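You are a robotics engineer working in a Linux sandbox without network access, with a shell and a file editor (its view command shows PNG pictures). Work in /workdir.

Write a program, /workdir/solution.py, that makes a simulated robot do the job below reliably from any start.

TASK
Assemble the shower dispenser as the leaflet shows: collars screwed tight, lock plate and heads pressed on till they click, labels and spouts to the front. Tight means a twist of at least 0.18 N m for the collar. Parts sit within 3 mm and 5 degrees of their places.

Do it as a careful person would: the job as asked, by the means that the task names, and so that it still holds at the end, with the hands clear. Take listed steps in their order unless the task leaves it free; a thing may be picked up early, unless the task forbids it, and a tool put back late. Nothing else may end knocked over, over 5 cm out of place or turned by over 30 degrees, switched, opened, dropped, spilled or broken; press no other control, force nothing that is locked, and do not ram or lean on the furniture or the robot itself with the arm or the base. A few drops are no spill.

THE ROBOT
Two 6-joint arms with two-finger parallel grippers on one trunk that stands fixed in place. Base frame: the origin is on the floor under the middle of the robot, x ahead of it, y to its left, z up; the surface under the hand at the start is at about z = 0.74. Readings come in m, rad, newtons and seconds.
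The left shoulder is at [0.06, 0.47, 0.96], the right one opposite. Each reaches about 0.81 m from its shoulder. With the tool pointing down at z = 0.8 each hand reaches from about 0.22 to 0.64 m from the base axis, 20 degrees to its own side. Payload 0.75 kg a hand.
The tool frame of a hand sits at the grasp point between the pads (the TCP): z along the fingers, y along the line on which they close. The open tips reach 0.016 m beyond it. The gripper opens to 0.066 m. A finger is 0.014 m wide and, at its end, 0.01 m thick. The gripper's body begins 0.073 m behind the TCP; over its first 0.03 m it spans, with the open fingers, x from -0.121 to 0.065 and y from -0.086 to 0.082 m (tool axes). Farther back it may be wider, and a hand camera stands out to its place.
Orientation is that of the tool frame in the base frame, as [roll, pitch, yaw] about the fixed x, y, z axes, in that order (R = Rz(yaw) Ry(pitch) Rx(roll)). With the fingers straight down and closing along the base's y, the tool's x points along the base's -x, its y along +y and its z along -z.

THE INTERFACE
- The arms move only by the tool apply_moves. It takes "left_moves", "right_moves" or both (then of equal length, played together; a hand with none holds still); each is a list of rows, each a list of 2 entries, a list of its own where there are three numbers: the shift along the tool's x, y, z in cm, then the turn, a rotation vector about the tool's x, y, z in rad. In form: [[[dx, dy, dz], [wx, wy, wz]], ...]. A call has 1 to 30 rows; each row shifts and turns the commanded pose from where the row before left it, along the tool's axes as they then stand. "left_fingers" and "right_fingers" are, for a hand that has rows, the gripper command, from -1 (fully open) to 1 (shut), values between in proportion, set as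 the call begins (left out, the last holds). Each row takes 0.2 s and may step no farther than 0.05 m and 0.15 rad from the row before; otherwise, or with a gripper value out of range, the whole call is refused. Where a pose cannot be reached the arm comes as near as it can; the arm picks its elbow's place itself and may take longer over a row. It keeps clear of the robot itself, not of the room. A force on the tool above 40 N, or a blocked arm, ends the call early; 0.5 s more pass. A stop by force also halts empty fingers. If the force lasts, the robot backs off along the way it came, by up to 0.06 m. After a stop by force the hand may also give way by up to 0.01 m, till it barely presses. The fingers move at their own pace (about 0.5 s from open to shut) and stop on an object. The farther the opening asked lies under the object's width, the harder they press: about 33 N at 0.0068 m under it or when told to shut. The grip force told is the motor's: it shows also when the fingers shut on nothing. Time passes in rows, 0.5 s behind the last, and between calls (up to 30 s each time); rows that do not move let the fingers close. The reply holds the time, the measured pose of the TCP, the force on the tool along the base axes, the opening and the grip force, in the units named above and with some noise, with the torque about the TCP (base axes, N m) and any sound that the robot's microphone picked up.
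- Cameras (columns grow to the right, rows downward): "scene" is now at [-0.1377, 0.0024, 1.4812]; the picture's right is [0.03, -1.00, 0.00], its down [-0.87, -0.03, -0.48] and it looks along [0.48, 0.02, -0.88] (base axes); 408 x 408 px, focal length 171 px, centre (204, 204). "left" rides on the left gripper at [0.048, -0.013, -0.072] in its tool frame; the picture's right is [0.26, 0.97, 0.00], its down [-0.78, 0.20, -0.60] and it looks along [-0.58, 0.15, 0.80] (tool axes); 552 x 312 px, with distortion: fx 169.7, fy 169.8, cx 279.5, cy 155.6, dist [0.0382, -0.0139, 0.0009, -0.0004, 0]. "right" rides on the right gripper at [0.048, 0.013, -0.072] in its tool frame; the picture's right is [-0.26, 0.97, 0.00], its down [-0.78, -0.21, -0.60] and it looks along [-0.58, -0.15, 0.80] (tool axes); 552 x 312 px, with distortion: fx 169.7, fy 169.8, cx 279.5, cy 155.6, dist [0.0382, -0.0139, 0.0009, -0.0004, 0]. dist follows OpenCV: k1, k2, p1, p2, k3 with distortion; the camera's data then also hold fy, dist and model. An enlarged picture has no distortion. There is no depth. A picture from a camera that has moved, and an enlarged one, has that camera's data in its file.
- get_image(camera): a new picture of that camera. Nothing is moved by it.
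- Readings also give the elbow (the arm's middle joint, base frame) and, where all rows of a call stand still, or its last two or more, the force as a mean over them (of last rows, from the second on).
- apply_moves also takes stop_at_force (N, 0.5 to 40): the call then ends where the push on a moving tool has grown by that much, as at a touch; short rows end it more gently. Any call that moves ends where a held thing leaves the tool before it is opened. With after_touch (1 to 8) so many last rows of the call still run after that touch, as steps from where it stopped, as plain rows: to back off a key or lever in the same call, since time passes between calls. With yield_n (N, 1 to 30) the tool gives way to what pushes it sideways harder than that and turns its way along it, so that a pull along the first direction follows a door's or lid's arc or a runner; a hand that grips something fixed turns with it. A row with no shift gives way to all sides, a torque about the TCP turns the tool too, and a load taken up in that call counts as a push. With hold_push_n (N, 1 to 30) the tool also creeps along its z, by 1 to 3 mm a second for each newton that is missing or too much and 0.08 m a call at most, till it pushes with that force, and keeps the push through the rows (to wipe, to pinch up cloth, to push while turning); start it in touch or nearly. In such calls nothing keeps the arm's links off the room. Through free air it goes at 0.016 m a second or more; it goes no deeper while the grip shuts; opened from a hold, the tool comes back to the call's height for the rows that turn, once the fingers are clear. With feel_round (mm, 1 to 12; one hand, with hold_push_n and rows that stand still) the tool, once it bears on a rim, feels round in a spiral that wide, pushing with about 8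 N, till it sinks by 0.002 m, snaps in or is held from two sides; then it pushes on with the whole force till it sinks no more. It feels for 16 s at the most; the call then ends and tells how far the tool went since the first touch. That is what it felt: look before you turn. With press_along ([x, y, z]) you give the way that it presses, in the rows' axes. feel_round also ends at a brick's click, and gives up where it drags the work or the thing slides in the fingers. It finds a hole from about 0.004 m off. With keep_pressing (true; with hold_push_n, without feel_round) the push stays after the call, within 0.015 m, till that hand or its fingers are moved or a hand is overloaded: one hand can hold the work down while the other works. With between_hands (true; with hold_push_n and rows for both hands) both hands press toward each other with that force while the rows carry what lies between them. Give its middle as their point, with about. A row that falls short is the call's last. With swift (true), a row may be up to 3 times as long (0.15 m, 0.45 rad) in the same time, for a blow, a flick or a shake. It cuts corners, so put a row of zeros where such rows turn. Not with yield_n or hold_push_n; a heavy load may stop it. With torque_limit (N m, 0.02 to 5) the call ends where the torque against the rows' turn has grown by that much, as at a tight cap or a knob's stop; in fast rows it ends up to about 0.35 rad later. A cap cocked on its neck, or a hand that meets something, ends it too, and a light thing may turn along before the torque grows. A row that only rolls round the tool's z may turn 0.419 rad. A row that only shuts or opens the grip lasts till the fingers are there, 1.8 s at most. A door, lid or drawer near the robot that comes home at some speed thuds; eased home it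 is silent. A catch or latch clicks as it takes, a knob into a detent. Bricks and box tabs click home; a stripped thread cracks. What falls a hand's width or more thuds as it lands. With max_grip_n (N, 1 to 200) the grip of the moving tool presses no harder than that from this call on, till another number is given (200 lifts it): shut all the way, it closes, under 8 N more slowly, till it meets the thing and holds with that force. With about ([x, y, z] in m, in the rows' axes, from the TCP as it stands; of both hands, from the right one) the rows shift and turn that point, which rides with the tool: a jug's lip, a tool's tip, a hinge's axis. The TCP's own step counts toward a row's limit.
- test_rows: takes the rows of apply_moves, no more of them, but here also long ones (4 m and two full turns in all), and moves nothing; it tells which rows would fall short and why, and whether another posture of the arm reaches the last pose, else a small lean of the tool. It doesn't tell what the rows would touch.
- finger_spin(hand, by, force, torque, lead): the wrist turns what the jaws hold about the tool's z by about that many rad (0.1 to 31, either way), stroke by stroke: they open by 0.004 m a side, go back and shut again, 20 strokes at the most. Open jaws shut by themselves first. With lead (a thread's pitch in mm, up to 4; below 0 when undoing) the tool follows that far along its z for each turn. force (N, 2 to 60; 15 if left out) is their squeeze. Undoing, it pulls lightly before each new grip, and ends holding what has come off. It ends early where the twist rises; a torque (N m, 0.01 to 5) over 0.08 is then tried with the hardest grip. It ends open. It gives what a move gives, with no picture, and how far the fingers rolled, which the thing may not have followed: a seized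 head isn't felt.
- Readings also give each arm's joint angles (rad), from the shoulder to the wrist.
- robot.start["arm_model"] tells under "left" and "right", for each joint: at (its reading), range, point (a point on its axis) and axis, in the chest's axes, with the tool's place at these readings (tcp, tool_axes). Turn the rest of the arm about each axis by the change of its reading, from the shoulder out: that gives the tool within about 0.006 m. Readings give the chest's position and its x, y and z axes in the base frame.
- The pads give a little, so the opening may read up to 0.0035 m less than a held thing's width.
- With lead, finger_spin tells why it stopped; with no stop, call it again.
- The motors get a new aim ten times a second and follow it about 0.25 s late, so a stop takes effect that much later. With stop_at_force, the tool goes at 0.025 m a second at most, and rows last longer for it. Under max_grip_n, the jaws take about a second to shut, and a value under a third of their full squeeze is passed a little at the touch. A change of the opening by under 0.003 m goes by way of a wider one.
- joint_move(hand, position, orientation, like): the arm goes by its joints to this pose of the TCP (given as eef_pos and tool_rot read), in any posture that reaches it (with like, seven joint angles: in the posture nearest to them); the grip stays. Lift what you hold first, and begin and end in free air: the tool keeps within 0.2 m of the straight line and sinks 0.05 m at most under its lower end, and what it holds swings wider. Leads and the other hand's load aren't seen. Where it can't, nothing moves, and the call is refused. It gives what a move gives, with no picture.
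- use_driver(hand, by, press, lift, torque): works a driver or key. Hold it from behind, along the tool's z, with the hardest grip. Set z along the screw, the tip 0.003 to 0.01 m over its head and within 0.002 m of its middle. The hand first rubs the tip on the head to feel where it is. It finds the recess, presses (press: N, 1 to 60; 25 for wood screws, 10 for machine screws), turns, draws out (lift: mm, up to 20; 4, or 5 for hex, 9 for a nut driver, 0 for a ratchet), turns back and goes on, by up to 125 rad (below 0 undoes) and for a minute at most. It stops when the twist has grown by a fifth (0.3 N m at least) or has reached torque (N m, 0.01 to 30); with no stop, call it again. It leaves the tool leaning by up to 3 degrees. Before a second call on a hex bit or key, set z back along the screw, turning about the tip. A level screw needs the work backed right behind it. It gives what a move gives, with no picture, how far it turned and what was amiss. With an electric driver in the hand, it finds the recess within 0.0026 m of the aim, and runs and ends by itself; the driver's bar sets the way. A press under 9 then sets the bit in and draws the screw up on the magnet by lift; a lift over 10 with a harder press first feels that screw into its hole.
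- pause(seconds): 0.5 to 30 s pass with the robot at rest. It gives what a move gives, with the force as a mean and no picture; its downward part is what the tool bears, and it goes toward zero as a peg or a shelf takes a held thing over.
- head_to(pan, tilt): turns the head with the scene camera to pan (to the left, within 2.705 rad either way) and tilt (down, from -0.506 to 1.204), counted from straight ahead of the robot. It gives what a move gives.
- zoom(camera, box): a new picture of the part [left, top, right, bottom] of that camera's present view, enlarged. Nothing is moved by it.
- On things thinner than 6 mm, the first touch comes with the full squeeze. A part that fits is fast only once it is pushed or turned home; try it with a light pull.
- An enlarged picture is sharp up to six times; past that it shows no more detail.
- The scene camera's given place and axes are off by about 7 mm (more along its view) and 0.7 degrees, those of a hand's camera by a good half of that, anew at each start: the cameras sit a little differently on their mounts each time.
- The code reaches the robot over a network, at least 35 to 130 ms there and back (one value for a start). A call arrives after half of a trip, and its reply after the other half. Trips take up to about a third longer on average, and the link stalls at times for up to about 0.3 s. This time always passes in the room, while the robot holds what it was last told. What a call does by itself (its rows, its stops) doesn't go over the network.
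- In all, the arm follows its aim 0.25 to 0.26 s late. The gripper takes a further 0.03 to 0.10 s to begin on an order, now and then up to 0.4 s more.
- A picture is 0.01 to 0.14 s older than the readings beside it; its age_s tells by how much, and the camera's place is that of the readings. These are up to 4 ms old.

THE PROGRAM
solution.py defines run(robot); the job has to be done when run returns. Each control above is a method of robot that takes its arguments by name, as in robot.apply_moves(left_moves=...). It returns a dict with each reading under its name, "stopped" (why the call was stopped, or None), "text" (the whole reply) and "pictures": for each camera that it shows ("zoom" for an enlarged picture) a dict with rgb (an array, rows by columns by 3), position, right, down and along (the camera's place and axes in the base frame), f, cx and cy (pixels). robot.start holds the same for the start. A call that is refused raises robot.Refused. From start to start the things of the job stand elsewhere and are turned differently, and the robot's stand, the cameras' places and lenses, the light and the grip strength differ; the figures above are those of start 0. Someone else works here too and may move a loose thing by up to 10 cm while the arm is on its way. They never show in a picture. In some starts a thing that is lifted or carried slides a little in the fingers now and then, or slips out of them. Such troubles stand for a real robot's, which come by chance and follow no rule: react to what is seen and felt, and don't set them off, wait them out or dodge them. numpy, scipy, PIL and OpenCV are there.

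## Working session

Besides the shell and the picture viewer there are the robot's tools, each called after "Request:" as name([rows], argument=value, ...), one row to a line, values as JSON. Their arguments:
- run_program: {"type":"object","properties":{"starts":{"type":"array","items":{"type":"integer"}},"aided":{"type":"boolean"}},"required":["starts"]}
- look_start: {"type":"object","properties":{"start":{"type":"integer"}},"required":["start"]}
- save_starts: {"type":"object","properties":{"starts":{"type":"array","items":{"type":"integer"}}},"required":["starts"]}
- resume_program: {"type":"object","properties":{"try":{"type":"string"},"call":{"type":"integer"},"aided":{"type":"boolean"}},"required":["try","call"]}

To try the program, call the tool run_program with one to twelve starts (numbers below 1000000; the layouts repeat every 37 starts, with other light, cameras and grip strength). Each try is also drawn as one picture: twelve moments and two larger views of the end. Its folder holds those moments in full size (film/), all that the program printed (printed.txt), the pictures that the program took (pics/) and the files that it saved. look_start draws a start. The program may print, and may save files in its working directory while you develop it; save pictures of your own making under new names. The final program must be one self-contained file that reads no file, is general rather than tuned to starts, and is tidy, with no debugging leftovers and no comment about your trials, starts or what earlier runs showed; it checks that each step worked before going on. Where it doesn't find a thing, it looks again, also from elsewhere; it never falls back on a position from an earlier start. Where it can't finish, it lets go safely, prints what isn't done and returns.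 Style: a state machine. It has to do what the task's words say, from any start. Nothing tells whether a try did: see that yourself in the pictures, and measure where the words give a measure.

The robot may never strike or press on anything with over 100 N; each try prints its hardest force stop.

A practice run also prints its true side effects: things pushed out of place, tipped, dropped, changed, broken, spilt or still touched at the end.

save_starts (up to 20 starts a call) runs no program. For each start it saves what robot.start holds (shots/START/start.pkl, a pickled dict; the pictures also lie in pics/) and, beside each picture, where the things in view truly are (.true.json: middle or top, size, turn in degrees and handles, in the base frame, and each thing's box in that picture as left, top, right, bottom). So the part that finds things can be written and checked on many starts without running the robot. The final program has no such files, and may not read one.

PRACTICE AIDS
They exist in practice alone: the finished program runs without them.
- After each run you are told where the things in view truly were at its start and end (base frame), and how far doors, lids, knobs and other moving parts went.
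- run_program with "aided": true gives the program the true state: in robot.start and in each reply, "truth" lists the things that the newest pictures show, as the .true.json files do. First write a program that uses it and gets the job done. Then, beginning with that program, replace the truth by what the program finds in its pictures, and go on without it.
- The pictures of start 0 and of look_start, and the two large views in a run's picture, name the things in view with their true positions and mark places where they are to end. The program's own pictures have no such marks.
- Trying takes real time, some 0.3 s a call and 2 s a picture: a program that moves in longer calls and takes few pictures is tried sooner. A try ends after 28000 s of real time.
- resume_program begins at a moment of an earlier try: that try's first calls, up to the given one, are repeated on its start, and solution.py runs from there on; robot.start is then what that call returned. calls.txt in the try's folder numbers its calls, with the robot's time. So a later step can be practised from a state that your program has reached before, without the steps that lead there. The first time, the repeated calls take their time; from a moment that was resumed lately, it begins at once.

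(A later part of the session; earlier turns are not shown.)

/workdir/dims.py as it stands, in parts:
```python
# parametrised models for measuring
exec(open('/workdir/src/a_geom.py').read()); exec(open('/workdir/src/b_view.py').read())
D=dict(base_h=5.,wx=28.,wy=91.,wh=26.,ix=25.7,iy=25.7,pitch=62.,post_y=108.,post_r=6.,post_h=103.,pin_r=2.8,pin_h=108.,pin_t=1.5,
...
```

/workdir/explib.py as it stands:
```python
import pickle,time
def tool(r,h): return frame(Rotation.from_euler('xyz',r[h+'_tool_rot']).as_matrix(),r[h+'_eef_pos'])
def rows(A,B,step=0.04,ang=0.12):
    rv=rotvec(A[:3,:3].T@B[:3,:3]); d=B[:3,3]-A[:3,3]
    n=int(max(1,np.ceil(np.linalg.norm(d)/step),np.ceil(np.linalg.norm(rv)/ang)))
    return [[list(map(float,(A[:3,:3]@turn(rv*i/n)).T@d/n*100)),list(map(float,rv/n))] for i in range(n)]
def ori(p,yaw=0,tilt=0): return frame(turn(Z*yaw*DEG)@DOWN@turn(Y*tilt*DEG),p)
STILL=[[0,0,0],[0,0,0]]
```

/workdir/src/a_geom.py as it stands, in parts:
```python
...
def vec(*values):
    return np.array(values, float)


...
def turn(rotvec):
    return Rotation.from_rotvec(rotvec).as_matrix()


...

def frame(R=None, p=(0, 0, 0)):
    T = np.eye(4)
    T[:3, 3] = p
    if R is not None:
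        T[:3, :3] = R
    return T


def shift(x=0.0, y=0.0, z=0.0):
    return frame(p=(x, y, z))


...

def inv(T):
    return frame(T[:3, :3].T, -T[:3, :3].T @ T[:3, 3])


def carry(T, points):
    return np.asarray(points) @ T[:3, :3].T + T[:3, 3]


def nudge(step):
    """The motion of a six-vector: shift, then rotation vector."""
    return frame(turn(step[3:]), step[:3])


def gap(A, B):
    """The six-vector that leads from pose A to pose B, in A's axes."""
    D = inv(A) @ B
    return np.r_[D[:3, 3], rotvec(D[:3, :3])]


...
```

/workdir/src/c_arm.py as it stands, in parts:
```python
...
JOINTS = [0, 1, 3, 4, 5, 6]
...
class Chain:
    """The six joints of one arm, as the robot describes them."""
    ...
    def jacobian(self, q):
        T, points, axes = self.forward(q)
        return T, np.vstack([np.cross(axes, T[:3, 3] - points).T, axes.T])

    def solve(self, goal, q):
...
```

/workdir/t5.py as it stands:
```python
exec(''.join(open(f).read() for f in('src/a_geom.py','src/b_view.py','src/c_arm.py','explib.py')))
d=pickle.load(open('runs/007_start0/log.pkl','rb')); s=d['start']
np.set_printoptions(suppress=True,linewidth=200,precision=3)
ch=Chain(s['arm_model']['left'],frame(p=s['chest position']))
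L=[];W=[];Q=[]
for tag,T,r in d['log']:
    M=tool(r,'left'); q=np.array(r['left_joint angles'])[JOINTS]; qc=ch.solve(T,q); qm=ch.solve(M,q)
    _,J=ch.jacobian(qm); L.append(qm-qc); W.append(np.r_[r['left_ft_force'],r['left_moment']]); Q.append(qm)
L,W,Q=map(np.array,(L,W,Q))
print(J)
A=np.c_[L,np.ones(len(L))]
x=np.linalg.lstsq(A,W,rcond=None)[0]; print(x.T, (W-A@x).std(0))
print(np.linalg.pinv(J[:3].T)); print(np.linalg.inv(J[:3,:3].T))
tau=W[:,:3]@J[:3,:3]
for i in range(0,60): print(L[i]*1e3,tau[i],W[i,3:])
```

```bash
cd /workdir; python3 t5.py | head -90; cat runs/007_start0/calls.txt | head -20; cat runs/007_start0/printed.txt | head -30
```

```text
[[-0.418 -0.029 -0.148 -0.164 -0.108  0.   ]
 [-0.268  0.045  0.231 -0.105  0.168  0.   ]
 [-0.    -0.496 -0.285 -0.     0.005  0.   ]
 [ 0.     0.842  0.842 -0.522  0.842  0.013]
 [ 0.     0.54   0.54   0.815  0.539 -0.022]
 [-1.     0.    -0.     0.25   0.001  1.   ]]
[[-291.865  326.865 -670.943 -132.905 -118.322  184.254    3.308]
 [ 367.465 -497.596 1056.754   51.848  200.993 -375.809   -5.897]
 [  -2.023 -187.262 -410.08    19.156   -1.154   22.219    7.064]
 [ -24.04     0.748  -19.032   24.061   27.871   21.554    0.444]
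 [ -14.425    0.041  -11.794   16.654   18.738   14.71     0.292]
 [   6.22    -0.118    0.46     2.984   -0.44     0.84    -0.001]] [1.663 2.616 0.892 0.096 0.065 0.022]
[[-1.47   0.658 -1.167 -0.577 -1.274 -0.   ]
 [-0.942 -1.026  1.819 -0.369  1.986  0.001]
 [ 0.    -1.9   -0.187 -0.     0.762  0.   ]]
[[-1.696  1.272 -2.212]
 [-1.087 -1.983  3.448]
 [-0.    -2.267  0.438]]
[ 1.859  2.695  4.308 -1.084  0.164 -1.503] [ 0.184 -2.273 -1.945] [ 0.23  0.14 -0.01]
[ 1.353  4.314  5.646 -1.088 -2.794 -2.007] [ 0.273 -2.13  -1.66 ] [0.24 0.16 0.04]
[ 1.413  4.153  7.293 -1.087 -4.279 -1.946] [ 0.638 -2.192 -1.523] [0.24 0.17 0.02]
[ 1.465  5.488  7.08  -0.478 -2.635 -2.043] [ 0.355 -1.658 -1.044] [0.23 0.13 0.01]
[ 1.357  5.529  8.379 -0.479 -3.977 -2.15 ] [ 0.453 -1.496 -0.891] [0.24 0.14 0.05]
[ 2.328  2.181 14.099 -0.494 -6.35  -1.177] [ 0.632 -0.814  1.036] [0.06 0.03 0.01]
[ 3.873  5.996 16.156 -1.595 -6.941 -0.406] [-0.112  1.332  4.152] [-0.13 -0.07 -0.01]
[ 4.537  3.908 20.056 -1.046 -9.594  1.134] [0.05  1.234 4.785] [-0.25 -0.15  0.01]
[ 2.704  3.307 20.725 -1.111 -9.666 -0.687] [0.348 1.403 4.744] [-0.31 -0.18  0.02]
[-0.129  2.442 21.168 -1.159 -9.247 -1.512] [-0.037  2.053  5.142] [-0.3  -0.17  0.03]
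[ 1.74   4.152 20.277 -0.028 -8.127  0.087] [0.45  2.279 5.396] [-0.27 -0.13  0.03]
[ 3.178  2.235 21.512 -0.08  -7.445 -0.464] [0.247 2.402 5.577] [-0.26 -0.18  0.04]
[ 2.948  3.974 17.462 -0.124 -5.134 -0.682] [0.145 2.022 5.21 ] [-0.24 -0.15  0.01]
[ 0.319  7.337 11.67  -0.129 -2.704 -3.309] [ 0.364 -0.608 -0.177] [0.14 0.13 0.  ]
[-2.154 10.556  6.477 -0.13  -0.728 -5.78 ] [ 0.181 -0.232  1.084] [0.08 0.08 0.02]
[-3.975 13.954  5.105 -1.261 -1.093 -7.363] [ 0.008 -2.092 -3.288] [ 0.32  0.19 -0.03]
[-3.152 16.135  3.438 -0.388 -1.048 -8.738] [-0.222 -2.003 -3.513] [ 0.19  0.16 -0.01]
[-1.969 19.019  6.794 -0.834 -2.848 -5.492] [-0.624 -1.288 -3.924] [ 0.19  0.13 -0.05]
[-2.822 21.459  2.972 -0.795 -1.465 -6.352] [-0.952 -2.017 -4.273] [ 0.2   0.12 -0.04]
[-3.618 24.574  2.517 -0.732 -0.517 -7.201] [-0.41  -1.313 -4.509] [ 0.29  0.18 -0.03]
[-2.418 26.632  3.896 -0.064 -1.185 -7.194] [-0.202 -0.891 -4.607] [ 0.25  0.15 -0.05]
[-2.979 29.754  5.919 -1.12  -1.049 -8.571] [-0.579 -0.657 -4.997] [ 0.26  0.15 -0.07]
[-2.256 32.096  2.598  0.111 -1.746 -8.125] [-0.242 -0.753 -5.265] [ 0.28  0.14 -0.04]
[-2.077 35.69   2.425 -1.157 -1.262 -7.688] [-0.374 -0.651 -5.422] [0.24 0.17 0.  ]
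[-2.84  31.409  6.784  0.019 -3.022 -8.72 ] [ 0.354 -0.863 -5.605] [ 0.26  0.16 -0.01]
[-3.035 31.527  6.325  0.105 -2.68  -8.937] [-0.067 -0.624 -5.281] [ 0.29  0.18 -0.02]
[-2.122 33.969  1.146 -0.601 -0.48  -6.832] [ 0.003  0.058 -4.489] [ 0.05  0.   -0.02]
[-3.142 32.45   3.514 -0.51  -1.328 -6.873] [-0.088 -0.372 -5.345] [ 0.27  0.16 -0.06]
[-2.101 32.251  4.349 -0.596  0.263 -5.844] [ 0.181 -0.278 -5.091] [ 0.33  0.16 -0.03]
[ 0.486 29.322  8.964 -0.595 -1.424 -3.258] [-0.134  0.595 -2.629] [ 0.14  0.08 -0.03]
[ 3.428 24.612 16.233 -1.237 -6.739 -0.106] [0.067 2.204 0.448] [-0.06 -0.05  0.01]
[ 4.249 22.124 18.019 -1.298 -6.04   0.727] [0.653 3.263 3.184] [-0.27 -0.15  0.02]
[ 3.333 18.932 19.207 -0.098 -7.958 -0.445] [0.397 2.838 3.497] [-0.28 -0.17  0.03]
[ 3.904 16.246 18.204 -1.346 -6.182  0.465] [-0.443  2.323  3.574] [-0.27 -0.17  0.06]
[ 4.3   13.3   15.908 -1.489 -4.549  0.932] [0.357 2.714 4.225] [-0.27 -0.18  0.  ]
[ 2.93  10.911 18.222 -0.48  -6.162 -0.67 ] [-0.182  2.139  4.217] [-0.28 -0.15  0.02]
[ 2.799  7.6   20.741 -0.336 -7.594 -2.815] [-0.157  2.005  4.438] [-0.27 -0.15  0.05]
[ 3.983 12.22  12.52  -0.345 -3.994 -1.627] [ 0.475 -0.11   0.115] [0.02 0.04 0.05]
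[ 4.514 16.471  5.633 -0.369 -1.358 -1.089] [ 0.121 -1.525 -2.869] [0.17 0.12 0.03]
[ 2.729 20.843  3.395 -0.147 -2.108 -2.941] [ 0.224 -1.292 -3.717] [0.27 0.17 0.03]
[ 3.053 25.261  3.912 -0.661 -2.602 -0.536] [-0.365 -1.192 -4.338] [0.29 0.21 0.  ]
[ 1.45  30.399  3.624 -0.142 -1.079 -2.357] [ 0.421 -1.055 -4.998] [0.31 0.18 0.02]
[ 3.866 33.859  3.102 -1.52  -0.126  0.361] [-0.329 -0.58  -5.28 ] [0.26 0.19 0.02]
[ 1.91  31.612  6.027 -0.448 -2.477  0.15 ] [ 0.477 -0.736 -5.174] [0.27 0.18 0.02]
[ 1.67  34.392  2.444 -0.592 -1.674 -2.05 ] [-0.331 -0.51  -4.922] [0.3  0.2  0.01]
[-0.551 29.162 10.887  0.602 -6.553 -2.568] [-0.425 -0.079 -3.834] [ 0.28  0.18 -0.01]
[ -1.699  23.909  19.052  -1.166 -10.569  -5.226] [0.049 2.363 1.954] [-0.12 -0.06  0.02]
[ -3.097  19.058  21.31   -0.874 -10.194  -6.674] [0.072 3.132 3.418] [-0.26 -0.18 -0.01]
[-4.827 16.177 21.279 -1.163 -8.666 -8.314] [-0.135  2.698  3.916] [-0.26 -0.18 -0.03]
[ -5.368  10.179  24.832   0.289 -10.106  -9.183] [-0.362  2.696  4.133] [-0.27 -0.18 -0.03]
[-3.897  5.573 20.831 -0.254 -7.876 -8.512] [-0.011  2.506  4.975] [-0.28 -0.19 -0.01]
[-4.167  3.823 17.909  0.042 -5.425 -8.835] [-0.358  1.858  5.276] [-0.27 -0.16  0.  ]
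[-4.667  6.45  16.469  0.061 -6.611 -9.34 ] [-0.022  1.763  5.008] [-0.24 -0.2  -0.02]
[-4.142  3.837 18.513  0.097 -6.043 -8.822] [-0.159  2.361  5.368] [-0.28 -0.19 -0.03]
[-4.247  4.491 16.308 -1.05  -6.421 -9.651] [0.053 2.345 5.512] [-0.29 -0.21 -0.01]
[-2.882  1.846 22.202 -1.006 -9.667 -8.298] [0.026 1.754 5.193] [-0.25 -0.17 -0.03]
[-2.88   3.172 20.262 -0.373 -6.288 -8.46 ] [-0.076  1.038  4.227] [-0.16 -0.12 -0.02]
[-2.004  4.252 18.366 -0.329 -5.471 -7.595] [-0.168  1.896  5.242] [-0.29 -0.16  0.01]
[-1.742  6.231 17.3   -0.296 -6.383 -7.342] [0.059 1.937 5.453] [-0.27 -0.17 -0.06]
[-2.534  4.186 19.782 -0.284 -6.82  -8.137] [-0.162  1.747  4.926] [-0.24 -0.17 -0.03]
1 2.2 s apply_moves
2 3.3 s joint_move
3 4.9 s pause
4 6.5 s pause
5 8.1 s pause
6 9.7 s pause
7 10.5 s apply_moves
8 11.3 s apply_moves
9 12.2 s apply_moves
10 12.9 s apply_moves
11 13.8 s apply_moves
12 14.6 s apply_moves
13 15.4 s apply_moves
14 16.2 s apply_moves
15 17.0 s apply_moves
16 17.8 s apply_moves
17 18.6 s apply_moves
18 19.4 s apply_moves
19 20.1 s apply_moves
20 20.9 s apply_moves
time: 3.3
left_eef_pos: [0.3287, 0.0507, 0.9174]
left_tool_rot: [3.135, -0.003, 3.138]
left_ft_force: [1.1, -2.4, 4.3]
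left_moment: [0.23, 0.14, -0.01]
left_width: 0.0661
left_grip_force: 0.0
left_joint angles: [1.0, 0.548, 0.0, 1.25, 0.0, 1.351, 0.997]
left_elbow: [0.1711, 0.2967, 1.1855]
right_eef_pos: [0.3006, -0.4995, 1.0485]
right_tool_rot: [3.131, 0.0, -3.14]
right_ft_force: [8.4, -0.2, 2.6]
right_moment: [-0.15, -0.33, 0.01]
right_width: 0.0659
right_grip_force: 0.1
right_joint angles: [-0.131, -0.382, 0.0, 1.995, 0.01, 1.532, -0.134]
right_elbow: [0.0008, -0.4632, 1.262]
chest position: [-0.0001, 0.0, 0.96]
chest axes: [[1.0, 0.0, 0.0], [0.0, 1.0, 0.0], [0.0, 0.0, 1.0]]
head pan, tilt: [0.035, 1.066]
```

```bash
cd /workdir; cat > t5.py <<'E'
exec(''.join(open(f).read() for f in('src/a_geom.py','src/b_view.py','src/c_arm.py','explib.py')))
d=pickle.load(open('runs/007_start0/log.pkl','rb')); s=d['start']
np.set_printoptions(suppress=True,linewidth=200,precision=3)
ch=Chain(s['arm_model']['left'],frame(p=s['chest position']))
L=[];W=[];Q=[]
for tag,T,r in d['log']:
    M=tool(r,'left'); q=np.array(r['left_joint angles'])[JOINTS]; qc=ch.solve(T,q); qm=ch.solve(M,q)
    _,J=ch.jacobian(qm); L.append(qm-qc); W.append(J.T@np.r_[r['left_ft_force'],r['left_moment']]); Q.append(qm)
L,W,Q=map(np.array,(L,W,Q))
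for j in range(6):
    A=np.c_[L[:,j],np.ones(len(L))]; x=np.linalg.lstsq(A,W[:,j],rcond=None)[0]; print(j,x,(W[:,j]-A@x).std(),W[:,j].std())
A=np.c_[L,np.ones(len(L))]
x=np.linalg.lstsq(A,W,rcond=None)[0]; print(x.T, (W-A@x).std(0))
for i in range(0,100,2): print(L[i]*1e3,W[i])
E
python3 t5.py
```

```text
0 [41.868  0.   ] 0.2593202417874005 0.2793624038880613
1 [-4.478  0.434] 1.4707304849400153 1.4715083415472332
2 [469.103  -5.781] 1.4514022842538847 3.5493635754299278
3 [-11.659  -0.001] 0.11735908164472778 0.11755695002971496
4 [-413.288   -2.38 ] 1.7656876314098637 2.282769668805552
5 [5.547 0.021] 0.0233662136193672 0.02841802371410039
[[  25.038   -3.046   -5.372   37.871   -6.577   17.662    0.181]
 [  -3.019   61.932  247.829   23.439   49.535   -1.914   -3.335]
 [  98.727 -109.28   438.86    38.528  100.946  -90.869   -3.353]
 [  14.573   -1.629   -1.378   18.054   -2.254    8.187    0.075]
 [  65.318 -119.405  225.467   52.663   80.453  -57.318   -0.779]
 [   6.229   -0.144    0.533    3.034   -0.457    0.801   -0.002]] [0.257 0.47  0.937 0.102 0.528 0.022]
[ 1.859  2.695  4.308 -1.084  0.164 -1.503] [ 0.194 -1.984 -1.68   0.063 -0.246 -0.01 ]
[ 1.413  4.153  7.293 -1.087 -4.279 -1.946] [ 0.62  -1.896 -1.244  0.267  0.085  0.02 ]
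[ 1.357  5.529  8.379 -0.479 -3.977 -2.15 ] [ 0.404 -1.221 -0.626  0.178  0.258  0.05 ]
[ 3.873  5.996 16.156 -1.595 -6.941 -0.406] [-0.123  1.112  3.953 -0.041  2.62  -0.009]
[ 2.704  3.307 20.725 -1.111 -9.666 -0.687] [0.258 0.961 4.315 0.133 2.862 0.021]
[ 1.74   4.152 20.277 -0.028 -8.127  0.087] [0.302 1.908 5.012 0.175 3.039 0.03 ]
[ 2.948  3.974 17.462 -0.124 -5.134 -0.682] [-0.015  1.653  4.802  0.008  3.022  0.011]
[-2.154 10.556  6.477 -0.13  -0.728 -5.78 ] [ 0.117 -0.156  1.153  0.079  1.111  0.02 ]
[-3.152 16.135  3.438 -0.388 -1.048 -8.738] [-0.144 -1.732 -3.217 -0.035 -1.675 -0.011]
[-2.822 21.459  2.972 -0.795 -1.465 -6.352] [-0.858 -1.775 -4.005 -0.37  -2.304 -0.041]
[-2.418 26.632  3.896 -0.064 -1.185 -7.194] [-0.122 -0.621 -4.309 -0.089 -3.058 -0.051]
[-2.256 32.096  2.598  0.111 -1.746 -8.125] [-0.219 -0.514 -4.995 -0.143 -3.644 -0.04 ]
[-2.84  31.409  6.784  0.019 -3.022 -8.72 ] [ 0.298 -0.652 -5.39   0.108 -3.876 -0.011]
[-2.122 33.969  1.146 -0.601 -0.48  -6.832] [-0.085  0.019 -4.536 -0.073 -3.671 -0.02 ]
[-2.101 32.251  4.349 -0.596  0.263 -5.844] [ 0.041 -0.005 -4.855 -0.04  -3.68  -0.03 ]
[ 3.428 24.612 16.233 -1.237 -6.739 -0.106] [ 0.028  2.085  0.332  0.008 -0.781  0.01 ]
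[ 3.333 18.932 19.207 -0.098 -7.958 -0.445] [0.41  2.5   3.188 0.185 1.166 0.03 ]
[ 4.3   13.3   15.908 -1.489 -4.549  0.932] [0.396 2.357 3.904 0.151 1.832 0.001]
[ 2.799  7.6   20.741 -0.336 -7.594 -2.815] [-0.197  1.649  4.12  -0.027  2.368  0.05 ]
[ 4.514 16.471  5.633 -0.369 -1.358 -1.089] [ 0.091 -1.287 -2.656  0.064 -1.412  0.029]
[ 3.053 25.261  3.912 -0.661 -2.602 -0.536] [-0.326 -0.839 -4.025 -0.112 -2.627 -0.002]
[ 3.866 33.859  3.102 -1.52  -0.126  0.361] [-0.267 -0.355 -5.105 -0.079 -3.732  0.018]
[ 1.67  34.392  2.444 -0.592 -1.674 -2.05 ] [-0.215 -0.243 -4.732 -0.078 -3.433  0.009]
[ -1.699  23.909  19.052  -1.166 -10.569  -5.226] [0.012 2.2   1.825 0.035 0.324 0.02 ]
[-4.827 16.177 21.279 -1.163 -8.666 -8.314] [-0.165  2.361  3.64  -0.09   1.591 -0.029]
[-3.897  5.573 20.831 -0.254 -7.876 -8.512] [-0.061  2.092  4.646 -0.036  2.54  -0.009]
[-4.667  6.45  16.469  0.061 -6.611 -9.34 ] [-0.049  1.368  4.661 -0.069  2.952 -0.018]
[-4.247  4.491 16.308 -1.05  -6.421 -9.651] [ 0.041  1.89   5.078 -0.007  3.04  -0.008]
[-2.88   3.172 20.262 -0.373 -6.288 -8.46 ] [-0.04   0.757  3.935 -0.043  2.769 -0.019]
[-1.742  6.231 17.3   -0.296 -6.383 -7.342] [ 0.179  1.545  4.993  0.034  3.224 -0.059]
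[-0.485  2.521 22.64  -0.219 -8.014 -6.104] [-0.034  1.614  4.684 -0.032  2.977 -0.009]
[ 2.757 12.656  5.465 -0.217 -0.975 -2.857] [-0.214 -1.492 -2.465 -0.053 -1.207  0.039]
[ 2.118 20.526  5.721 -0.955 -2.431 -1.39 ] [ 0.242 -1.112 -3.903  0.13  -2.505 -0.002]
[ 2.539 30.191  5.479 -1.685 -1.582 -0.918] [ 0.62  -0.953 -5.175  0.197 -3.624 -0.031]
[ 1.399 33.746  2.359 -0.12  -0.938 -2.448] [ 0.258 -0.381 -4.93   0.112 -3.67   0.019]
[  1.586  32.296  11.341  -0.72  -11.235  -2.077] [ 0.782  0.46  -3.526  0.295 -3.274 -0.021]
[ 1.934 33.061 16.038 -1.157 -8.648 -1.762] [-0.199  2.533  0.318 -0.016 -1.177  0.079]
[ 1.544 33.461 15.388 -0.567 -5.632 -2.348] [-0.163  3.16   1.703 -0.088 -0.345  0.001]
[ 1.282 32.3   20.441 -0.578 -9.526 -2.612] [ 0.131  3.539  1.433  0.041 -0.766 -0.01 ]
[ 0.893 29.061 13.255 -0.089 -3.543 -3.025] [-0.209  0.607 -2.505 -0.064 -2.157  0.019]
[ 1.049 26.21   6.361 -0.181 -1.009 -2.731] [ 0.337 -0.939 -4.658  0.143 -3.189  0.019]
[ 1.663 22.766  3.983 -0.517 -0.174 -1.972] [-0.116 -0.664 -3.586 -0.057 -2.432  0.02 ]
[ 1.615 21.229  2.859 -1.379  1.944 -1.806] [ 0.123 -0.899 -3.083  0.044 -1.896 -0.001]
[ 1.253 17.511  5.8   -0.581 -0.341 -2.319] [ 0.166 -1.285 -3.573  0.039 -2.11  -0.01 ]
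[ 0.758 15.312  3.363  0.22   1.233 -2.979] [-0.02  -1.3   -3.024  0.008 -1.633 -0.011]
[ 1.266 12.255  3.771 -1.551 -0.809 -1.984] [-0.132 -1.495 -2.621 -0.025 -1.206  0.009]
[ 0.34   9.616  5.211  0.117 -2.129 -3.322] [-0.072 -1.504 -2.657 -0.036 -1.255  0.02 ]
[ 0.833 13.291  9.917 -0.998 -8.831 -2.55 ] [-0.134 -0.818 -1.512 -0.047 -1.042  0.02 ]
[ 1.567 15.727 15.12  -0.574 -7.878 -2.002] [-0.171  1.258  1.256 -0.031  0.234  0.03 ]
[ 1.195 17.759 21.393 -1.039 -8.133 -2.356] [0.188 2.069 2.395 0.076 0.744 0.011]
```

```bash
cd /workdir; sed -i 's/_,J=ch.jacobian(qm); L/T,pts,ax=ch.forward(qm); J=np.vstack([np.cross(ax,pts[4]-pts).T,ax.T]); L/; s/range(0,100,2)/range(0,40,2)/' t5.py; python3 t5.py
```

```text
0 [42.342 -0.   ] 0.2621311174344656 0.2824097555434374
1 [182.449  -2.377] 0.3599154688205379 1.9819180244594705
2 [159.801  -1.714] 0.37566843698624225 1.1655829104700173
3 [-1.779 -0.003] 0.019648212928850307 0.01967574826906239
4 [72.038  0.337] 0.142714857485781 0.2897744218227148
5 [5.572 0.022] 0.02316180946453696 0.028292002806517277
[[ 25.427  -3.072  -5.363  39.298  -6.736  17.839   0.182]
 [-96.395 181.989  -0.023   0.035   2.666  81.518  -2.024]
 [  5.351  10.776 191.007  15.124  54.077  -7.436  -2.043]
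 [  2.16   -0.392   0.523   1.573   0.586   1.005   0.005]
 [-28.059   0.652 -22.385  29.259  33.584  26.115   0.532]
 [  6.195  -0.103   0.447   3.025  -0.472   0.83   -0.001]] [0.259 0.352 0.354 0.017 0.115 0.022]
[ 1.859  2.695  4.308 -1.084  0.164 -1.503] [ 0.194 -1.468 -1.164 -0.008  0.269 -0.01 ]
[ 1.413  4.153  7.293 -1.087 -4.279 -1.946] [ 0.622 -1.687 -1.036  0.018  0.294  0.02 ]
[ 1.357  5.529  8.379 -0.479 -3.977 -2.15 ] [ 0.406 -1.202 -0.606  0.     0.278  0.05 ]
[ 3.873  5.996 16.156 -1.595 -6.941 -0.406] [-0.121 -1.655  1.186  0.009 -0.147 -0.01 ]
[ 2.704  3.307 20.725 -1.111 -9.666 -0.687] [ 0.262 -2.259  1.096  0.023 -0.358  0.02 ]
[ 1.74   4.152 20.277 -0.028 -8.127  0.087] [ 0.303 -1.428  1.676  0.047 -0.297  0.029]
[ 2.948  3.974 17.462 -0.124 -5.134 -0.682] [-0.015 -1.651  1.498  0.011 -0.283  0.01 ]
[-2.154 10.556  6.477 -0.13  -0.728 -5.78 ] [ 0.118 -1.156  0.152  0.026  0.111  0.02 ]
[-3.152 16.135  3.438 -0.388 -1.048 -8.738] [-0.146  0.189 -1.296  0.025  0.247 -0.01 ]
[-2.822 21.459  2.972 -0.795 -1.465 -6.352] [-0.868  0.763 -1.467 -0.019  0.233 -0.04 ]
[-2.418 26.632  3.896 -0.064 -1.185 -7.194] [-0.124  2.728 -0.96  -0.022  0.291 -0.05 ]
[-2.256 32.096  2.598  0.111 -1.746 -8.125] [-0.221  3.442 -1.039 -0.042  0.311 -0.039]
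[-2.84  31.409  6.784  0.019 -3.022 -8.72 ] [ 0.303  3.53  -1.208 -0.006  0.305 -0.01 ]
[-2.122 33.969  1.146 -0.601 -0.48  -6.832] [-0.087  3.732 -0.823 -0.031  0.042 -0.019]
[-2.101 32.251  4.349 -0.596  0.263 -5.844] [ 0.04   4.04  -0.811 -0.044  0.365 -0.029]
[ 3.428 24.612 16.233 -1.237 -6.739 -0.106] [ 0.028  2.789  1.036 -0.008 -0.077  0.01 ]
[ 3.333 18.932 19.207 -0.098 -7.958 -0.445] [ 0.415  1.007  1.694  0.012 -0.328  0.03 ]
[ 4.3   13.3   15.908 -1.489 -4.549  0.932] [ 0.403  0.2    1.747 -0.008 -0.324  0.   ]
[ 2.799  7.6   20.741 -0.336 -7.594 -2.815] [-0.198 -1.028  1.443  0.031 -0.308  0.05 ]
[ 4.514 16.471  5.633 -0.369 -1.358 -1.089] [ 0.092  0.333 -1.036  0.016  0.208  0.03 ]
```

```bash
cd /workdir; cp src/c_arm.py old_chain.py; cat > src/c_arm.py <<'E'
# ---------------------------------------------------------------- the arms' kinematics

DOWN = np.diag([-1.0, 1.0, -1.0])
UPPER_ARM, UPPER_BEND, FOREARM, HAND = np.hypot(0.3, 0.06), np.arctan2(0.06, 0.3), 0.3, 0.2
JOINT_LOW = vec(-2.6, -1.2, 0.36, -2.8, 0.3, -2.98)
JOINT_HIGH = vec(2.6, 1.19, 2.75, 2.8, 2.12, 2.98)
JOINT_AXES = (2, 1, 1, 2, 1, 2)
LINKS = np.array([[0, 0, 0], [0.06, 0, 0.3], [0, 0, FOREARM], [0, 0, 0], [0, 0, 0], [0, 0, HAND]])


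def about(axis, angle):
    """Rotation matrices about a coordinate axis, for any array of angles."""
    i, j = (axis + 1) % 3, (axis + 2) % 3
    R = np.zeros(np.shape(angle) + (3, 3))
    R[..., axis, axis] = 1
    R[..., i, i] = R[..., j, j] = np.cos(angle)
    R[..., j, i] = np.sin(angle)
    R[..., i, j] = -R[..., j, i]
    return R


def forward(q):
    """The tool's pose from the shoulder, and each joint's place and axis, for any array of postures."""
    R, p = np.eye(3), np.zeros(q.shape[:-1] + (3,))
    places, axes = [], []
    for j, axis in enumerate(JOINT_AXES):
        R = R @ about(axis, q[..., j])
        places.append(p)
        axes.append(R[..., axis])
        p = p + R @ LINKS[j]
    return frame(R, p), np.stack(places, -2), np.stack(axes, -2)


def jacobian(q):
    T, places, axes = forward(q)
    return np.vstack([np.cross(axes, T[:3, 3] - places).T, axes.T])


def backward(T):
    """The postures for tool poses given from the shoulder, and how far inside the joints' limits they lie."""
    wrist = T[..., :3, 3] - HAND * T[..., :3, 2]
    far = np.linalg.norm(wrist, axis=-1)
    bend = np.arccos(np.clip((far ** 2 - UPPER_ARM ** 2 - FOREARM ** 2) / (2 * UPPER_ARM * FOREARM), -1, 1))
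    swing = np.arctan2(wrist[..., 1], wrist[..., 0])
    lift = (np.arccos(wrist[..., 2] / far) - UPPER_BEND
            - np.arctan2(FOREARM * np.sin(bend), UPPER_ARM + FOREARM * np.cos(bend)))
    elbow = bend + UPPER_BEND
    R = np.swapaxes(about(2, swing) @ about(1, lift + elbow), -1, -2) @ T[..., :3, :3]
    q = np.stack([swing, lift, elbow, np.arctan2(R[..., 1, 2], R[..., 0, 2]),
                  np.arccos(np.clip(R[..., 2, 2], -1, 1)), np.arctan2(R[..., 2, 1], -R[..., 2, 0])], -1)
    return q, np.minimum(q - JOINT_LOW, JOINT_HIGH - q).min(-1)
E
python3 - <<'E'
import re
s=open('/workdir/src/a_geom.py').read()
s=s.replace('''def frame(R=None, p=(0, 0, 0)):
    T = np.eye(4)
    T[:3, 3] = p
    if R is not None:
        T[:3, :3] = R
    return T
''','''def frame(R=np.eye(3), p=(0, 0, 0)):
    T = np.zeros(np.broadcast_shapes(np.shape(R)[:-2], np.shape(p)[:-1]) + (4, 4))
    T[..., :3, :3], T[..., :3, 3], T[..., 3, 3] = R, p, 1
    return T
''')
s=s.replace('''def inv(T):
    return frame(T[:3, :3].T, -T[:3, :3].T @ T[:3, 3])


def carry(T, points):
    return np.asarray(points) @ T[:3, :3].T + T[:3, 3]
''','''def inv(T):
    R = np.swapaxes(T[..., :3, :3], -1, -2)
    return frame(R, -(R @ T[..., :3, 3:])[..., 0])


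def carry(T, points):
    """Points taken through one pose, or through each of an array of poses."""
    if T.ndim == 2:
        return np.asarray(points) @ T[:3, :3].T + T[:3, 3]
    return points @ np.swapaxes(T[..., :3, :3], -1, -2) + T[..., None, :3, 3]
''')
s=s.replace("return frame(turn(step[3:]), step[:3])","return frame(turn(step[..., 3:]), step[..., :3])")
open('/workdir/src/a_geom.py','w').write(s)
E
cat > exp.py <<'E'
def run(robot):
    r=robot.start; LOG=[]; rng=np.random.default_rng(1)
    SH={'left':shift(.06,.47,.96),'right':shift(.06,-.47,.96)}
    aim={h:backward(inv(SH[h])@tool(r,h))[0] for h in SH}; q=dict(aim)
    def send(h,aims,tag):
        Ts=forward(np.array([aim[h]]+list(aims)))[0]; rr=[]
        for A,B in zip(Ts[:-1],Ts[1:]):
            g=gap(A,B); rr.append([list(map(float,g[:3]*100)),list(map(float,g[3:]))])
        r=robot.apply_moves(**{h+'_moves':rr}); aim[h]=aims[-1]; q[h]=backward(inv(SH[h])@tool(r,h))[0]
        LOG.append((tag,h,np.array(aims),q[h],{k:v for k,v in r.items() if k!='truth'}))
    def far(h,T,tag='far'):
        g,m=backward(inv(SH[h])@T); a=aim[h]
        if m<0.05: return False
        n=int(max(2,np.ceil(np.abs(g-a).sum()/0.14)))
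        P=[a+(g-a)*(i+1)/n for i in range(n)]
        for i in range(0,n,28): send(h,P[i:i+28],tag)
        return True
    W=vec(3.5,15,9,3,4,3.5)*1e-3
    far('right',ori([.3,-.55,1.05]))
    for h,sg in(('left',1),('right',-1)):
        for p,yaw,tilt in(([.33,.05,.93],0,0),([.5,.2,.93],-30,10),([.3,.35,.92],40,0),([.36,-.1,.97],-60,-30),([.3,.15,.93],-90,20),([.45,.3,1.05],0,0)):
            if not far(h,ori([p[0],sg*p[1],p[2]],sg*yaw,tilt)): print('no',p); continue
            base=aim[h].copy()
            for k in range(8):
                s=rng.choice([-1,1],6); a=base+s*W*1.5+s*rng.uniform(0,4e-3,6)
                send(h,[a]*(1+k%3),'step')
                if k%4==1: send(h,[a]*3,'hold')
                if k%4==3: send(h,[a-s*W]*3,'relax')
        far(h,ori([.3,sg*.55,1.05]))
    print(robot.test_rows(left_moves=[[[0,0,50],[0,0,0]]])['text'])
    pickle.dump(dict(log=LOG,start={k:v for k,v in robot.start.items() if k!='pictures'}),open('log.pkl','wb'))
E
cat src/a_geom.py src/b_view.py src/c_arm.py explib.py exp.py > solution.py; python3 - <<'E'
exec(open('/workdir/solution.py').read())
r=pickle.load(open('/workdir/shots/1/start.pkl','rb'))
for h,s in(('left',1),('right',-1)):
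    T=inv(shift(.06,s*.47,.96))@tool(r,h); q,m=backward(T); print(q,m,r[h+'_joint angles'],gap(T,forward(q)[0]))
E
```

```text
[-9.49876876e-01  4.93007055e-01  9.42068914e-01  4.61343414e-04
  1.72420086e+00 -9.44144793e-01] 0.3957991414621873 [0.949, 0.496, 0.0, 0.941, 0.002, 1.724, 0.942] [ 5.55111512e-17  5.55111512e-17 -5.55111512e-17  5.14801585e-18
  3.11445206e-19 -5.44561792e-17]
[ 6.71322043e-01 -2.38752953e-02  1.47929671e+00 -5.33464602e-04
  1.69934511e+00  6.69621523e-01] 0.4206548868680411 [0.672, -0.023, 0.0, 1.478, 0.0, 1.7, 0.668] [ 1.11022302e-16 -5.55111512e-17  2.77555756e-17  2.34172592e-17
  4.59683628e-17  1.10000473e-16]
```

Request:
run_program(starts=[1,4], aided=true)

```text
start 1: the program ran to its end; ended at 222 s after 165 calls; force stops 0; side effects: none; picture: runs/009_start1/film.png
truly, at the start (base frame, m): shampoo bottle middle [0.329, 0.112, 0.803], turned 126.0 degrees; pump middle [0.515, 0.24, 0.816], turned -90.0 degrees; conditioner bottle middle [0.44, 0.076, 0.803], turned 80.0 degrees; pump middle [0.515, 0.18, 0.816], turned -90.0 degrees; body wash bottle middle [0.267, 0.232, 0.803], turned 12.0 degrees; pump middle [0.515, 0.12, 0.816], turned -90.0 degrees; collar middle [0.34, -0.255, 0.758], turned -90.0 degrees; pump head middle [0.491, -0.275, 0.772], turned -90.0 degrees; collar middle [0.327, -0.317, 0.758], turned 38.0 degrees; pump head middle [0.491, -0.335, 0.772], turned -90.0 degrees; collar middle [0.34, -0.375, 0.758], turned -90.0 degrees; pump head middle [0.491, -0.395, 0.772], turned -90.0 degrees; lock plate middle [0.51, -0.09, 0.766], turned -90.0 degrees; dispenser bracket middle [0.345, -0.06, 0.806], turned -90.0 degrees; dispenser parts board middle [0.415, -0.06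, 0.792], turned -90.0 degrees
truly, at the end (base frame, m): shampoo bottle middle [0.329, 0.112, 0.803], turned 126.0 degrees; pump middle [0.515, 0.24, 0.816], turned -90.0 degrees; conditioner bottle middle [0.44, 0.076, 0.803], turned 80.0 degrees; pump middle [0.515, 0.18, 0.816], turned -90.0 degrees; body wash bottle middle [0.267, 0.232, 0.803], turned 12.0 degrees; pump middle [0.515, 0.12, 0.816], turned -90.0 degrees; collar middle [0.34, -0.255, 0.758], turned -90.0 degrees; pump head middle [0.491, -0.275, 0.772], turned -90.0 degrees; collar middle [0.327, -0.317, 0.758], turned 38.0 degrees; pump head middle [0.491, -0.335, 0.772], turned -90.0 degrees; collar middle [0.34, -0.375, 0.758], turned -90.0 degrees; pump head middle [0.491, -0.395, 0.772], turned -90.0 degrees; lock plate middle [0.51, -0.09, 0.766], turned -90.0 degrees; yellow cloth middle [0.419, 0.465, 0.746]
left hand would fall short: row 1 (row 1: the arm can't take that pose from this posture; short by 0.087 m and 0.0 rad; another posture of the arm reaches the last pose)

start 4: the program ran to its end; ended at 231 s after 166 calls; force stops 0; side effects: none; picture: runs/009_start4/film.png
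truly, at the start (base frame, m): shampoo bottle middle [0.37, 0.267, 0.803], turned 155.0 degrees; pump middle [0.465, 0.39, 0.816], turned -90.0 degrees; conditioner bottle middle [0.408, 0.424, 0.803], turned 109.0 degrees; pump middle [0.465, 0.33, 0.816], turned -90.0 degrees; body wash bottle middle [0.265, 0.452, 0.803], turned -136.0 degrees; pump middle [0.465, 0.27, 0.816], turned -90.0 degrees; collar middle [0.31, -0.102, 0.758], turned 122.0 degrees; pump head middle [0.441, -0.125, 0.772], turned -90.0 degrees; collar middle [0.29, -0.165, 0.758], turned -90.0 degrees; pump head middle [0.441, -0.185, 0.772], turned -90.0 degrees; collar middle [0.29, -0.225, 0.758], turned -90.0 degrees; pump head middle [0.441, -0.245, 0.772], turned -90.0 degrees; lock plate middle [0.46, 0.06, 0.766], turned -90.0 degrees; dispenser bracket middle [0.295, 0.09, 0.806], turned -90.0 degrees; dispenser parts board middle [0.365, 0.09, 0.792], turned -90.0 degrees; leaflet middle [0.675, 0.138, 0.873], turned -83.0 degrees
truly, at the end (base frame, m): shampoo bottle middle [0.37, 0.267, 0.803], turned 155.0 degrees; conditioner bottle middle [0.408, 0.424, 0.803], turned 109.0 degrees; pump middle [0.465, 0.33, 0.816], turned -90.0 degrees; body wash bottle middle [0.265, 0.452, 0.803], turned -136.0 degrees; pump middle [0.465, 0.27, 0.816], turned -90.0 degrees; collar middle [0.31, -0.102, 0.758], turned 122.0 degrees; pump head middle [0.441, -0.125, 0.772], turned -90.0 degrees; collar middle [0.29, -0.165, 0.758], turned -90.0 degrees; pump head middle [0.441, -0.185, 0.772], turned -90.0 degrees; collar middle [0.29, -0.225, 0.758], turned -90.0 degrees; pump head middle [0.441, -0.245, 0.772], turned -90.0 degrees; lock plate middle [0.46, 0.06, 0.766], turned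 -90.0 degrees; yellow cloth middle [0.369, 0.615, 0.746]
left hand would fall short: row 1 (row 1: the arm can't take that pose from this posture; short by 0.087 m and 0.0 rad; another posture of the arm reaches the last pose)
```

```bash
cd /workdir; cat > t1.py <<'E'
exec(open('solution.py').read())
np.set_printoptions(precision=1,suppress=True,linewidth=200,floatmode='fixed')
for st in(1,4):
    L=pickle.load(open(f'runs/009_start{st}/log.pkl','rb'))['log']
    pa={};pq={}; G=[]
    for i,(tag,h,aims,q,r) in enumerate(L):
        a=aims[-1]
        if st==1 and i<32 and h in pa: print(tag,len(aims),'da',(a-pa[h])*1e3,'dq',(q-pq[h])*1e3,'slack',(a-q)*1e3)
        if tag=='far': G.append([h,q,[],[]])
        if tag=='step': G[-1][2].append(np.sign(a-pa[h])*(np.abs(a-pa[h])>8e-3*vec(1,3,2,1,1,1))); G[-1][3].append(a-q)
        pa[h]=a;pq[h]=q
    for h,q,S,A in G:
        if not S: continue
        S=np.array(S);A=np.array(A)*1e3
        up=np.array([A[S[:,j]>0,j].mean() for j in range(6)]);dn=np.array([A[S[:,j]<0,j].mean() for j in range(6)])
        T,pl,ax=forward(q); lev=np.cross(ax,T[:3,3]-.1*T[:3,2]-pl)[:,2]
        print(h,'lev',lev*100,'c',(up+dn)/2,'w',(up-dn)/2)
E
python3 t1.py 2>/dev/null
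```

```text
step 1 da [-9.0 23.7 15.2  7.8 -7.6 -7.4] dq [ -9.9  18.8  24.8   7.2 -19.5 -12.3] slack [-0.8 13.8  2.1  1.9  0.6  2.4]
step 2 da [  2.5 -49.4  -0.5  -1.5  14.2  14.3] dq [ -0.2 -15.8  -1.3  -0.7  17.7  14.0] slack [  1.8 -19.7   2.9   1.1  -2.8   2.6]
hold 3 da [0.0 0.0 0.0 0.0 0.0 0.0] dq [ 0.4 -1.5  1.2 -1.1 -1.4  0.6] slack [  1.4 -18.2   1.7   2.2  -1.5   2.0]
step 3 da [ 12.9   1.2   2.7 -14.7 -15.4   0.6] dq [ 11.2  -1.2   1.6  -9.3 -12.6   1.0] slack [  3.1 -15.8   2.8  -3.2  -4.3   1.6]
step 1 da [ 0.9  1.5 -1.4  0.7  0.4  1.5] dq [ 0.8 -0.9  1.2  0.6 -3.1 -1.3] slack [  3.3 -13.4   0.2  -3.0  -0.8   4.4]
relax 3 da [-3.5 15.0 -9.0  3.0  4.0 -3.5] dq [ 1.5 -0.2 -0.4 -2.8 -0.0  4.0] slack [-1.7  1.7 -8.4  2.8  3.2 -3.1]
step 2 da [ -9.3 -17.1   9.9  11.5  11.5 -14.0] dq [-12.3   0.7  -2.6  14.7   9.4 -15.2] slack [  1.4 -16.1   4.0  -0.4   5.3  -1.9]
step 3 da [11.3 50.8 -0.7  0.8 -0.3 17.1] dq [ 8.2 25.2 -0.2 -0.2  6.0  6.3] slack [ 4.5  9.5  3.6  0.6 -1.0  8.9]
hold 3 da [0.0 0.0 0.0 0.0 0.0 0.0] dq [ 0.0  0.1  0.2  0.0 -0.3 -0.0] slack [ 4.5  9.4  3.4  0.6 -0.7  8.9]
step 1 da [-14.5 -51.8 -31.6 -13.2 -12.8  -0.6] dq [-10.9 -25.4 -20.1  -8.7  -6.4   6.8] slack [  0.9 -16.9  -8.2  -4.0  -7.2   1.5]
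step 2 da [  2.6  51.1  -1.3  14.0  12.6 -15.0] dq [  0.3  19.2  -2.8   8.9   0.8 -15.5] slack [ 3.2 15.0 -6.7  1.0  4.6  1.9]
relax 3 da [  3.5 -15.0   9.0  -3.0  -4.0   3.5] dq [2.2 0.5 1.9 1.0 2.9 2.0] slack [ 4.5 -0.5  0.4 -3.0 -2.2  3.5]
far 18 da [ 453.4  218.9 -387.1   -9.8  337.7  977.8] dq [ 459.3  212.5 -381.2  -19.6  332.1  978.6] slack [-1.4  5.9 -5.5  6.9  3.3  2.6]
step 1 da [-5.3 25.2 17.2 -7.8  9.5  7.9] dq [-4.6 26.1 -2.3 -4.5 13.3 11.4] slack [-2.1  5.1 14.0  3.5 -0.4 -0.9]
step 2 da [ -3.2 -47.9  -0.4  13.0  -2.0 -14.4] dq [ -0.9 -20.0   9.4   4.1  -0.4 -10.1] slack [ -4.4 -22.9   4.2  12.4  -2.1  -5.3]
hold 3 da [0.0 0.0 0.0 0.0 0.0 0.0] dq [ 0.4 -2.2  3.2 -1.1 -3.0 -0.7] slack [ -4.8 -20.6   1.1  13.5   0.9  -4.5]
step 3 da [  3.3  46.3  -1.6 -10.1   1.0  -0.3] dq [-0.4 18.3 -1.6 -1.4  3.3  0.4] slack [-1.1  7.4  1.0  4.8 -1.4 -5.2]
step 1 da [ -3.4   1.5   1.6  10.8 -16.7   0.7] dq [ -0.7   4.7  -0.7   2.9 -10.9  -1.1] slack [-3.9  4.1  3.3 12.7 -7.1 -3.4]
relax 3 da [  3.5 -15.0  -9.0  -3.0   4.0   3.5] dq [ -0.1  -1.1 -11.6   0.4   5.7   0.9] slack [-0.3 -9.8  5.9  9.4 -8.9 -0.8]
step 2 da [ 10.8  13.5 -24.3 -10.2  -2.3  -4.2] dq [11.5  1.1 -6.4 -8.0 -8.9 -2.6] slack [ -1.0   2.6 -11.9   7.2  -2.3  -2.4]
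step 3 da [-13.1 -49.4   0.1  13.3  14.3   0.0] dq [-10.4 -22.2 -15.3   7.4  16.7  -0.6] slack [ -3.8 -24.6   3.5  13.1  -4.7  -1.7]
hold 3 da [0.0 0.0 0.0 0.0 0.0 0.0] dq [-0.2 -1.9  2.4  0.0 -2.4 -0.1] slack [ -3.6 -22.6   1.2  13.0  -2.3  -1.6]
step 1 da [  1.1   2.1   0.6 -14.3 -16.9  -1.7] dq [ 0.6  1.7 -7.2 -5.7 -2.6 -0.3] slack [ -3.1 -22.2   9.0   4.4 -16.5  -3.0]
step 2 da [14.5 48.3 29.6 14.8  2.2 14.2] dq [ 12.5  18.9  31.7   9.9 -12.2  11.1] slack [-1.1  7.2  7.0  9.4 -2.1  0.1]
relax 3 da [ -3.5 -15.0  -9.0  -3.0   4.0  -3.5] dq [ -0.2   1.6 -14.7  -3.3  13.0  -1.8] slack [ -4.4  -9.4  12.6   9.7 -11.1  -1.6]
far 28 da [   72.7  -859.7  1281.7     0.9  -590.0 -1028.5] dq [   73.5  -866.2  1291.7    -3.5  -599.6 -1013.1] slack [ -5.1  -2.9   2.5  14.0  -1.5 -17.0]
far 3 da [   7.8  -92.1  137.3    0.1  -63.2 -110.2] dq [   6.1  -89.2  131.7    1.8  -57.1 -116.3] slack [ -3.4  -5.8   8.1  12.3  -7.6 -10.9]
step 1 da [  8.3  24.6 -14.1   8.4   7.6  -6.4] dq [ 9.3  6.1  1.7  2.4 -3.1 -0.8] slack [ -4.3  12.7  -7.6  18.3   3.1 -16.5]
step 2 da [ -2.3  -0.5  28.5 -16.2  -0.0  15.6] dq [-2.5  1.1 18.0 -6.1 -1.4  4.8] slack [-4.2 11.1  2.9  8.2  4.4 -5.7]
hold 3 da [0.0 0.0 0.0 0.0 0.0 0.0] dq [-0.6  0.8 -0.1  0.9  1.0 -1.0] slack [-3.6 10.2  3.0  7.3  3.4 -4.7]
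left lev [ -0.0 -49.9 -29.7  -0.0  -0.1   0.0] c [ 2.1 -3.0  nan -1.6 -1.7  2.9] w [ 1.7 15.3  nan  2.0  4.0  2.9]
left lev [ -0.0 -53.3 -28.3  -0.1   1.7  -0.0] c [-2.4 -8.6 -0.7  8.7 -7.2 -2.6] w [ 1.4 15.1 11.2  3.2  4.6  2.7]
left lev [ -0.0 -27.0 -26.2  -0.1   0.1  -0.0] c [-4.1  3.4 -4.0 13.2  2.7 -9.8] w [2.0 8.5 6.9 3.5 7.9 2.9]
left lev [ -0.0 -59.2 -35.0   0.2  -5.0   0.0] c [ 2.1 -5.9 -1.1 -0.3 -4.1 -0.2] w [ 1.0 14.8  5.1  4.5  1.4  4.0]
left lev [ -0.0 -43.0 -25.5   1.6   3.0   0.0] c [ 0.1 -0.1 -1.5  2.8 -0.2 -0.3] w [ 0.7 12.8  7.7  1.2  2.3  5.9]
left lev [ -0.0 -42.7 -29.8  -0.1   0.2   0.0] c [-5.9 -1.2 -5.1 10.3  0.0 -6.3] w [ 1.7 10.2  6.0  6.8  4.3  5.1]
right lev [  0.0 -49.6 -29.3  -0.0   0.1  -0.0] c [-3.0 -8.1 -0.7  5.8 -1.5 -3.0] w [ 3.3 13.4  4.5  1.3  0.7  3.7]
right lev [  0.0 -53.1 -28.3   0.1   1.7  -0.0] c [-0.4 -8.5 -2.8 -3.0 -4.8  0.6] w [ 1.5 16.7  0.9  4.6  7.1  3.1]
right lev [  0.0 -27.0 -26.2   0.0   0.1  -0.0] c [-1.6  3.5 -2.2 -4.4 -3.9  2.9] w [2.6 6.8 6.1 1.6 1.5 4.2]
right lev [  0.0 -59.3 -34.9  -0.3  -4.9  -0.0] c [ -3.4 -17.5  10.0   8.1  -7.9  -1.2] w [ 2.0 16.6  1.7  1.8  3.0  2.4]
right lev [  0.0 -43.0 -25.4  -1.7   3.1   0.0] c [-2.2 -5.4  0.1  2.0 -2.4 -0.7] w [ 2.1 13.1  5.4  2.5  0.2  4.9]
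right lev [  0.0 -42.8 -29.7   0.0   0.3   0.0] c [ 0.2 -7.1  2.3 -3.8 -5.9  nan] w [ 3.7 13.6  8.5  3.6  2.8  nan]
left lev [ -0.0 -49.9 -29.4   0.0   0.1  -0.0] c [  2.0 -14.1   nan  -6.0  -9.4   2.7] w [ 2.8 14.9  nan  2.1  3.7  2.1]
left lev [ -0.0 -53.3 -28.3  -0.1   1.7  -0.0] c [ 0.8 -4.5 -1.5  3.5 -3.9  0.4] w [ 0.7 14.3  6.8  2.2  5.0  0.0]
left lev [ -0.0 -26.9 -26.2  -0.1  -0.0  -0.0] c [-2.3  1.3  0.3  5.7  3.8 -8.4] w [2.5 9.1 8.4 3.5 5.0 4.6]
left lev [ -0.0 -59.2 -34.9   0.3  -4.9   0.0] c [  3.7 -12.4   5.1  -5.7 -12.3  -0.5] w [ 2.5 18.8  7.4  2.1  5.5  4.8]
left lev [ -0.0 -43.0 -25.4   1.7   3.0  -0.0] c [ 2.0 -3.8 -0.2 -0.7 -5.7 -0.2] w [ 4.3 16.3 10.2  2.3  6.4  6.4]
left lev [ -0.0 -42.8 -29.7  -0.1   0.3  -0.0] c [-1.6 -7.9  3.0  2.6 -5.3 -6.4] w [ 2.3 12.5  6.9  4.2  1.8 -1.6]
right lev [  0.0 -49.7 -29.4   0.0   0.0   0.0] c [-3.3 -3.1 -7.4  2.4  8.4 -4.0] w [ 1.7 14.4  5.3  4.1 -0.8  0.9]
right lev [  0.0 -53.0 -28.3   0.1   1.7  -0.0] c [ -1.9 -10.9  -4.4  -9.7  -0.3  -1.1] w [ 1.4 17.6 10.8  2.6 -3.7  2.0]
right lev [  0.0 -26.8 -26.2   0.1  -0.0  -0.0] c [  4.7   4.8  -7.2 -10.7   6.5   5.2] w [4.3 9.7 5.0 2.8 3.9 1.9]
right lev [  0.0 -59.2 -35.0  -0.3  -5.0   0.0] c [  0.7 -12.7  22.0   3.9  -5.2   0.5] w [ 0.8 15.6 10.5 -0.3  0.5 -0.7]
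right lev [  0.0 -43.1 -25.5  -1.7   2.9   0.0] c [-0.9 -4.7  5.3 -0.1 -0.7 -0.0] w [ 1.9 15.4  6.3  1.6  0.6  5.5]
right lev [  0.0 -42.8 -29.8   0.1   0.2   0.0] c [  7.4  -1.7  -2.4 -10.9  -0.2   nan] w [ 1.0 14.2  5.6  3.4  3.5  nan]
```

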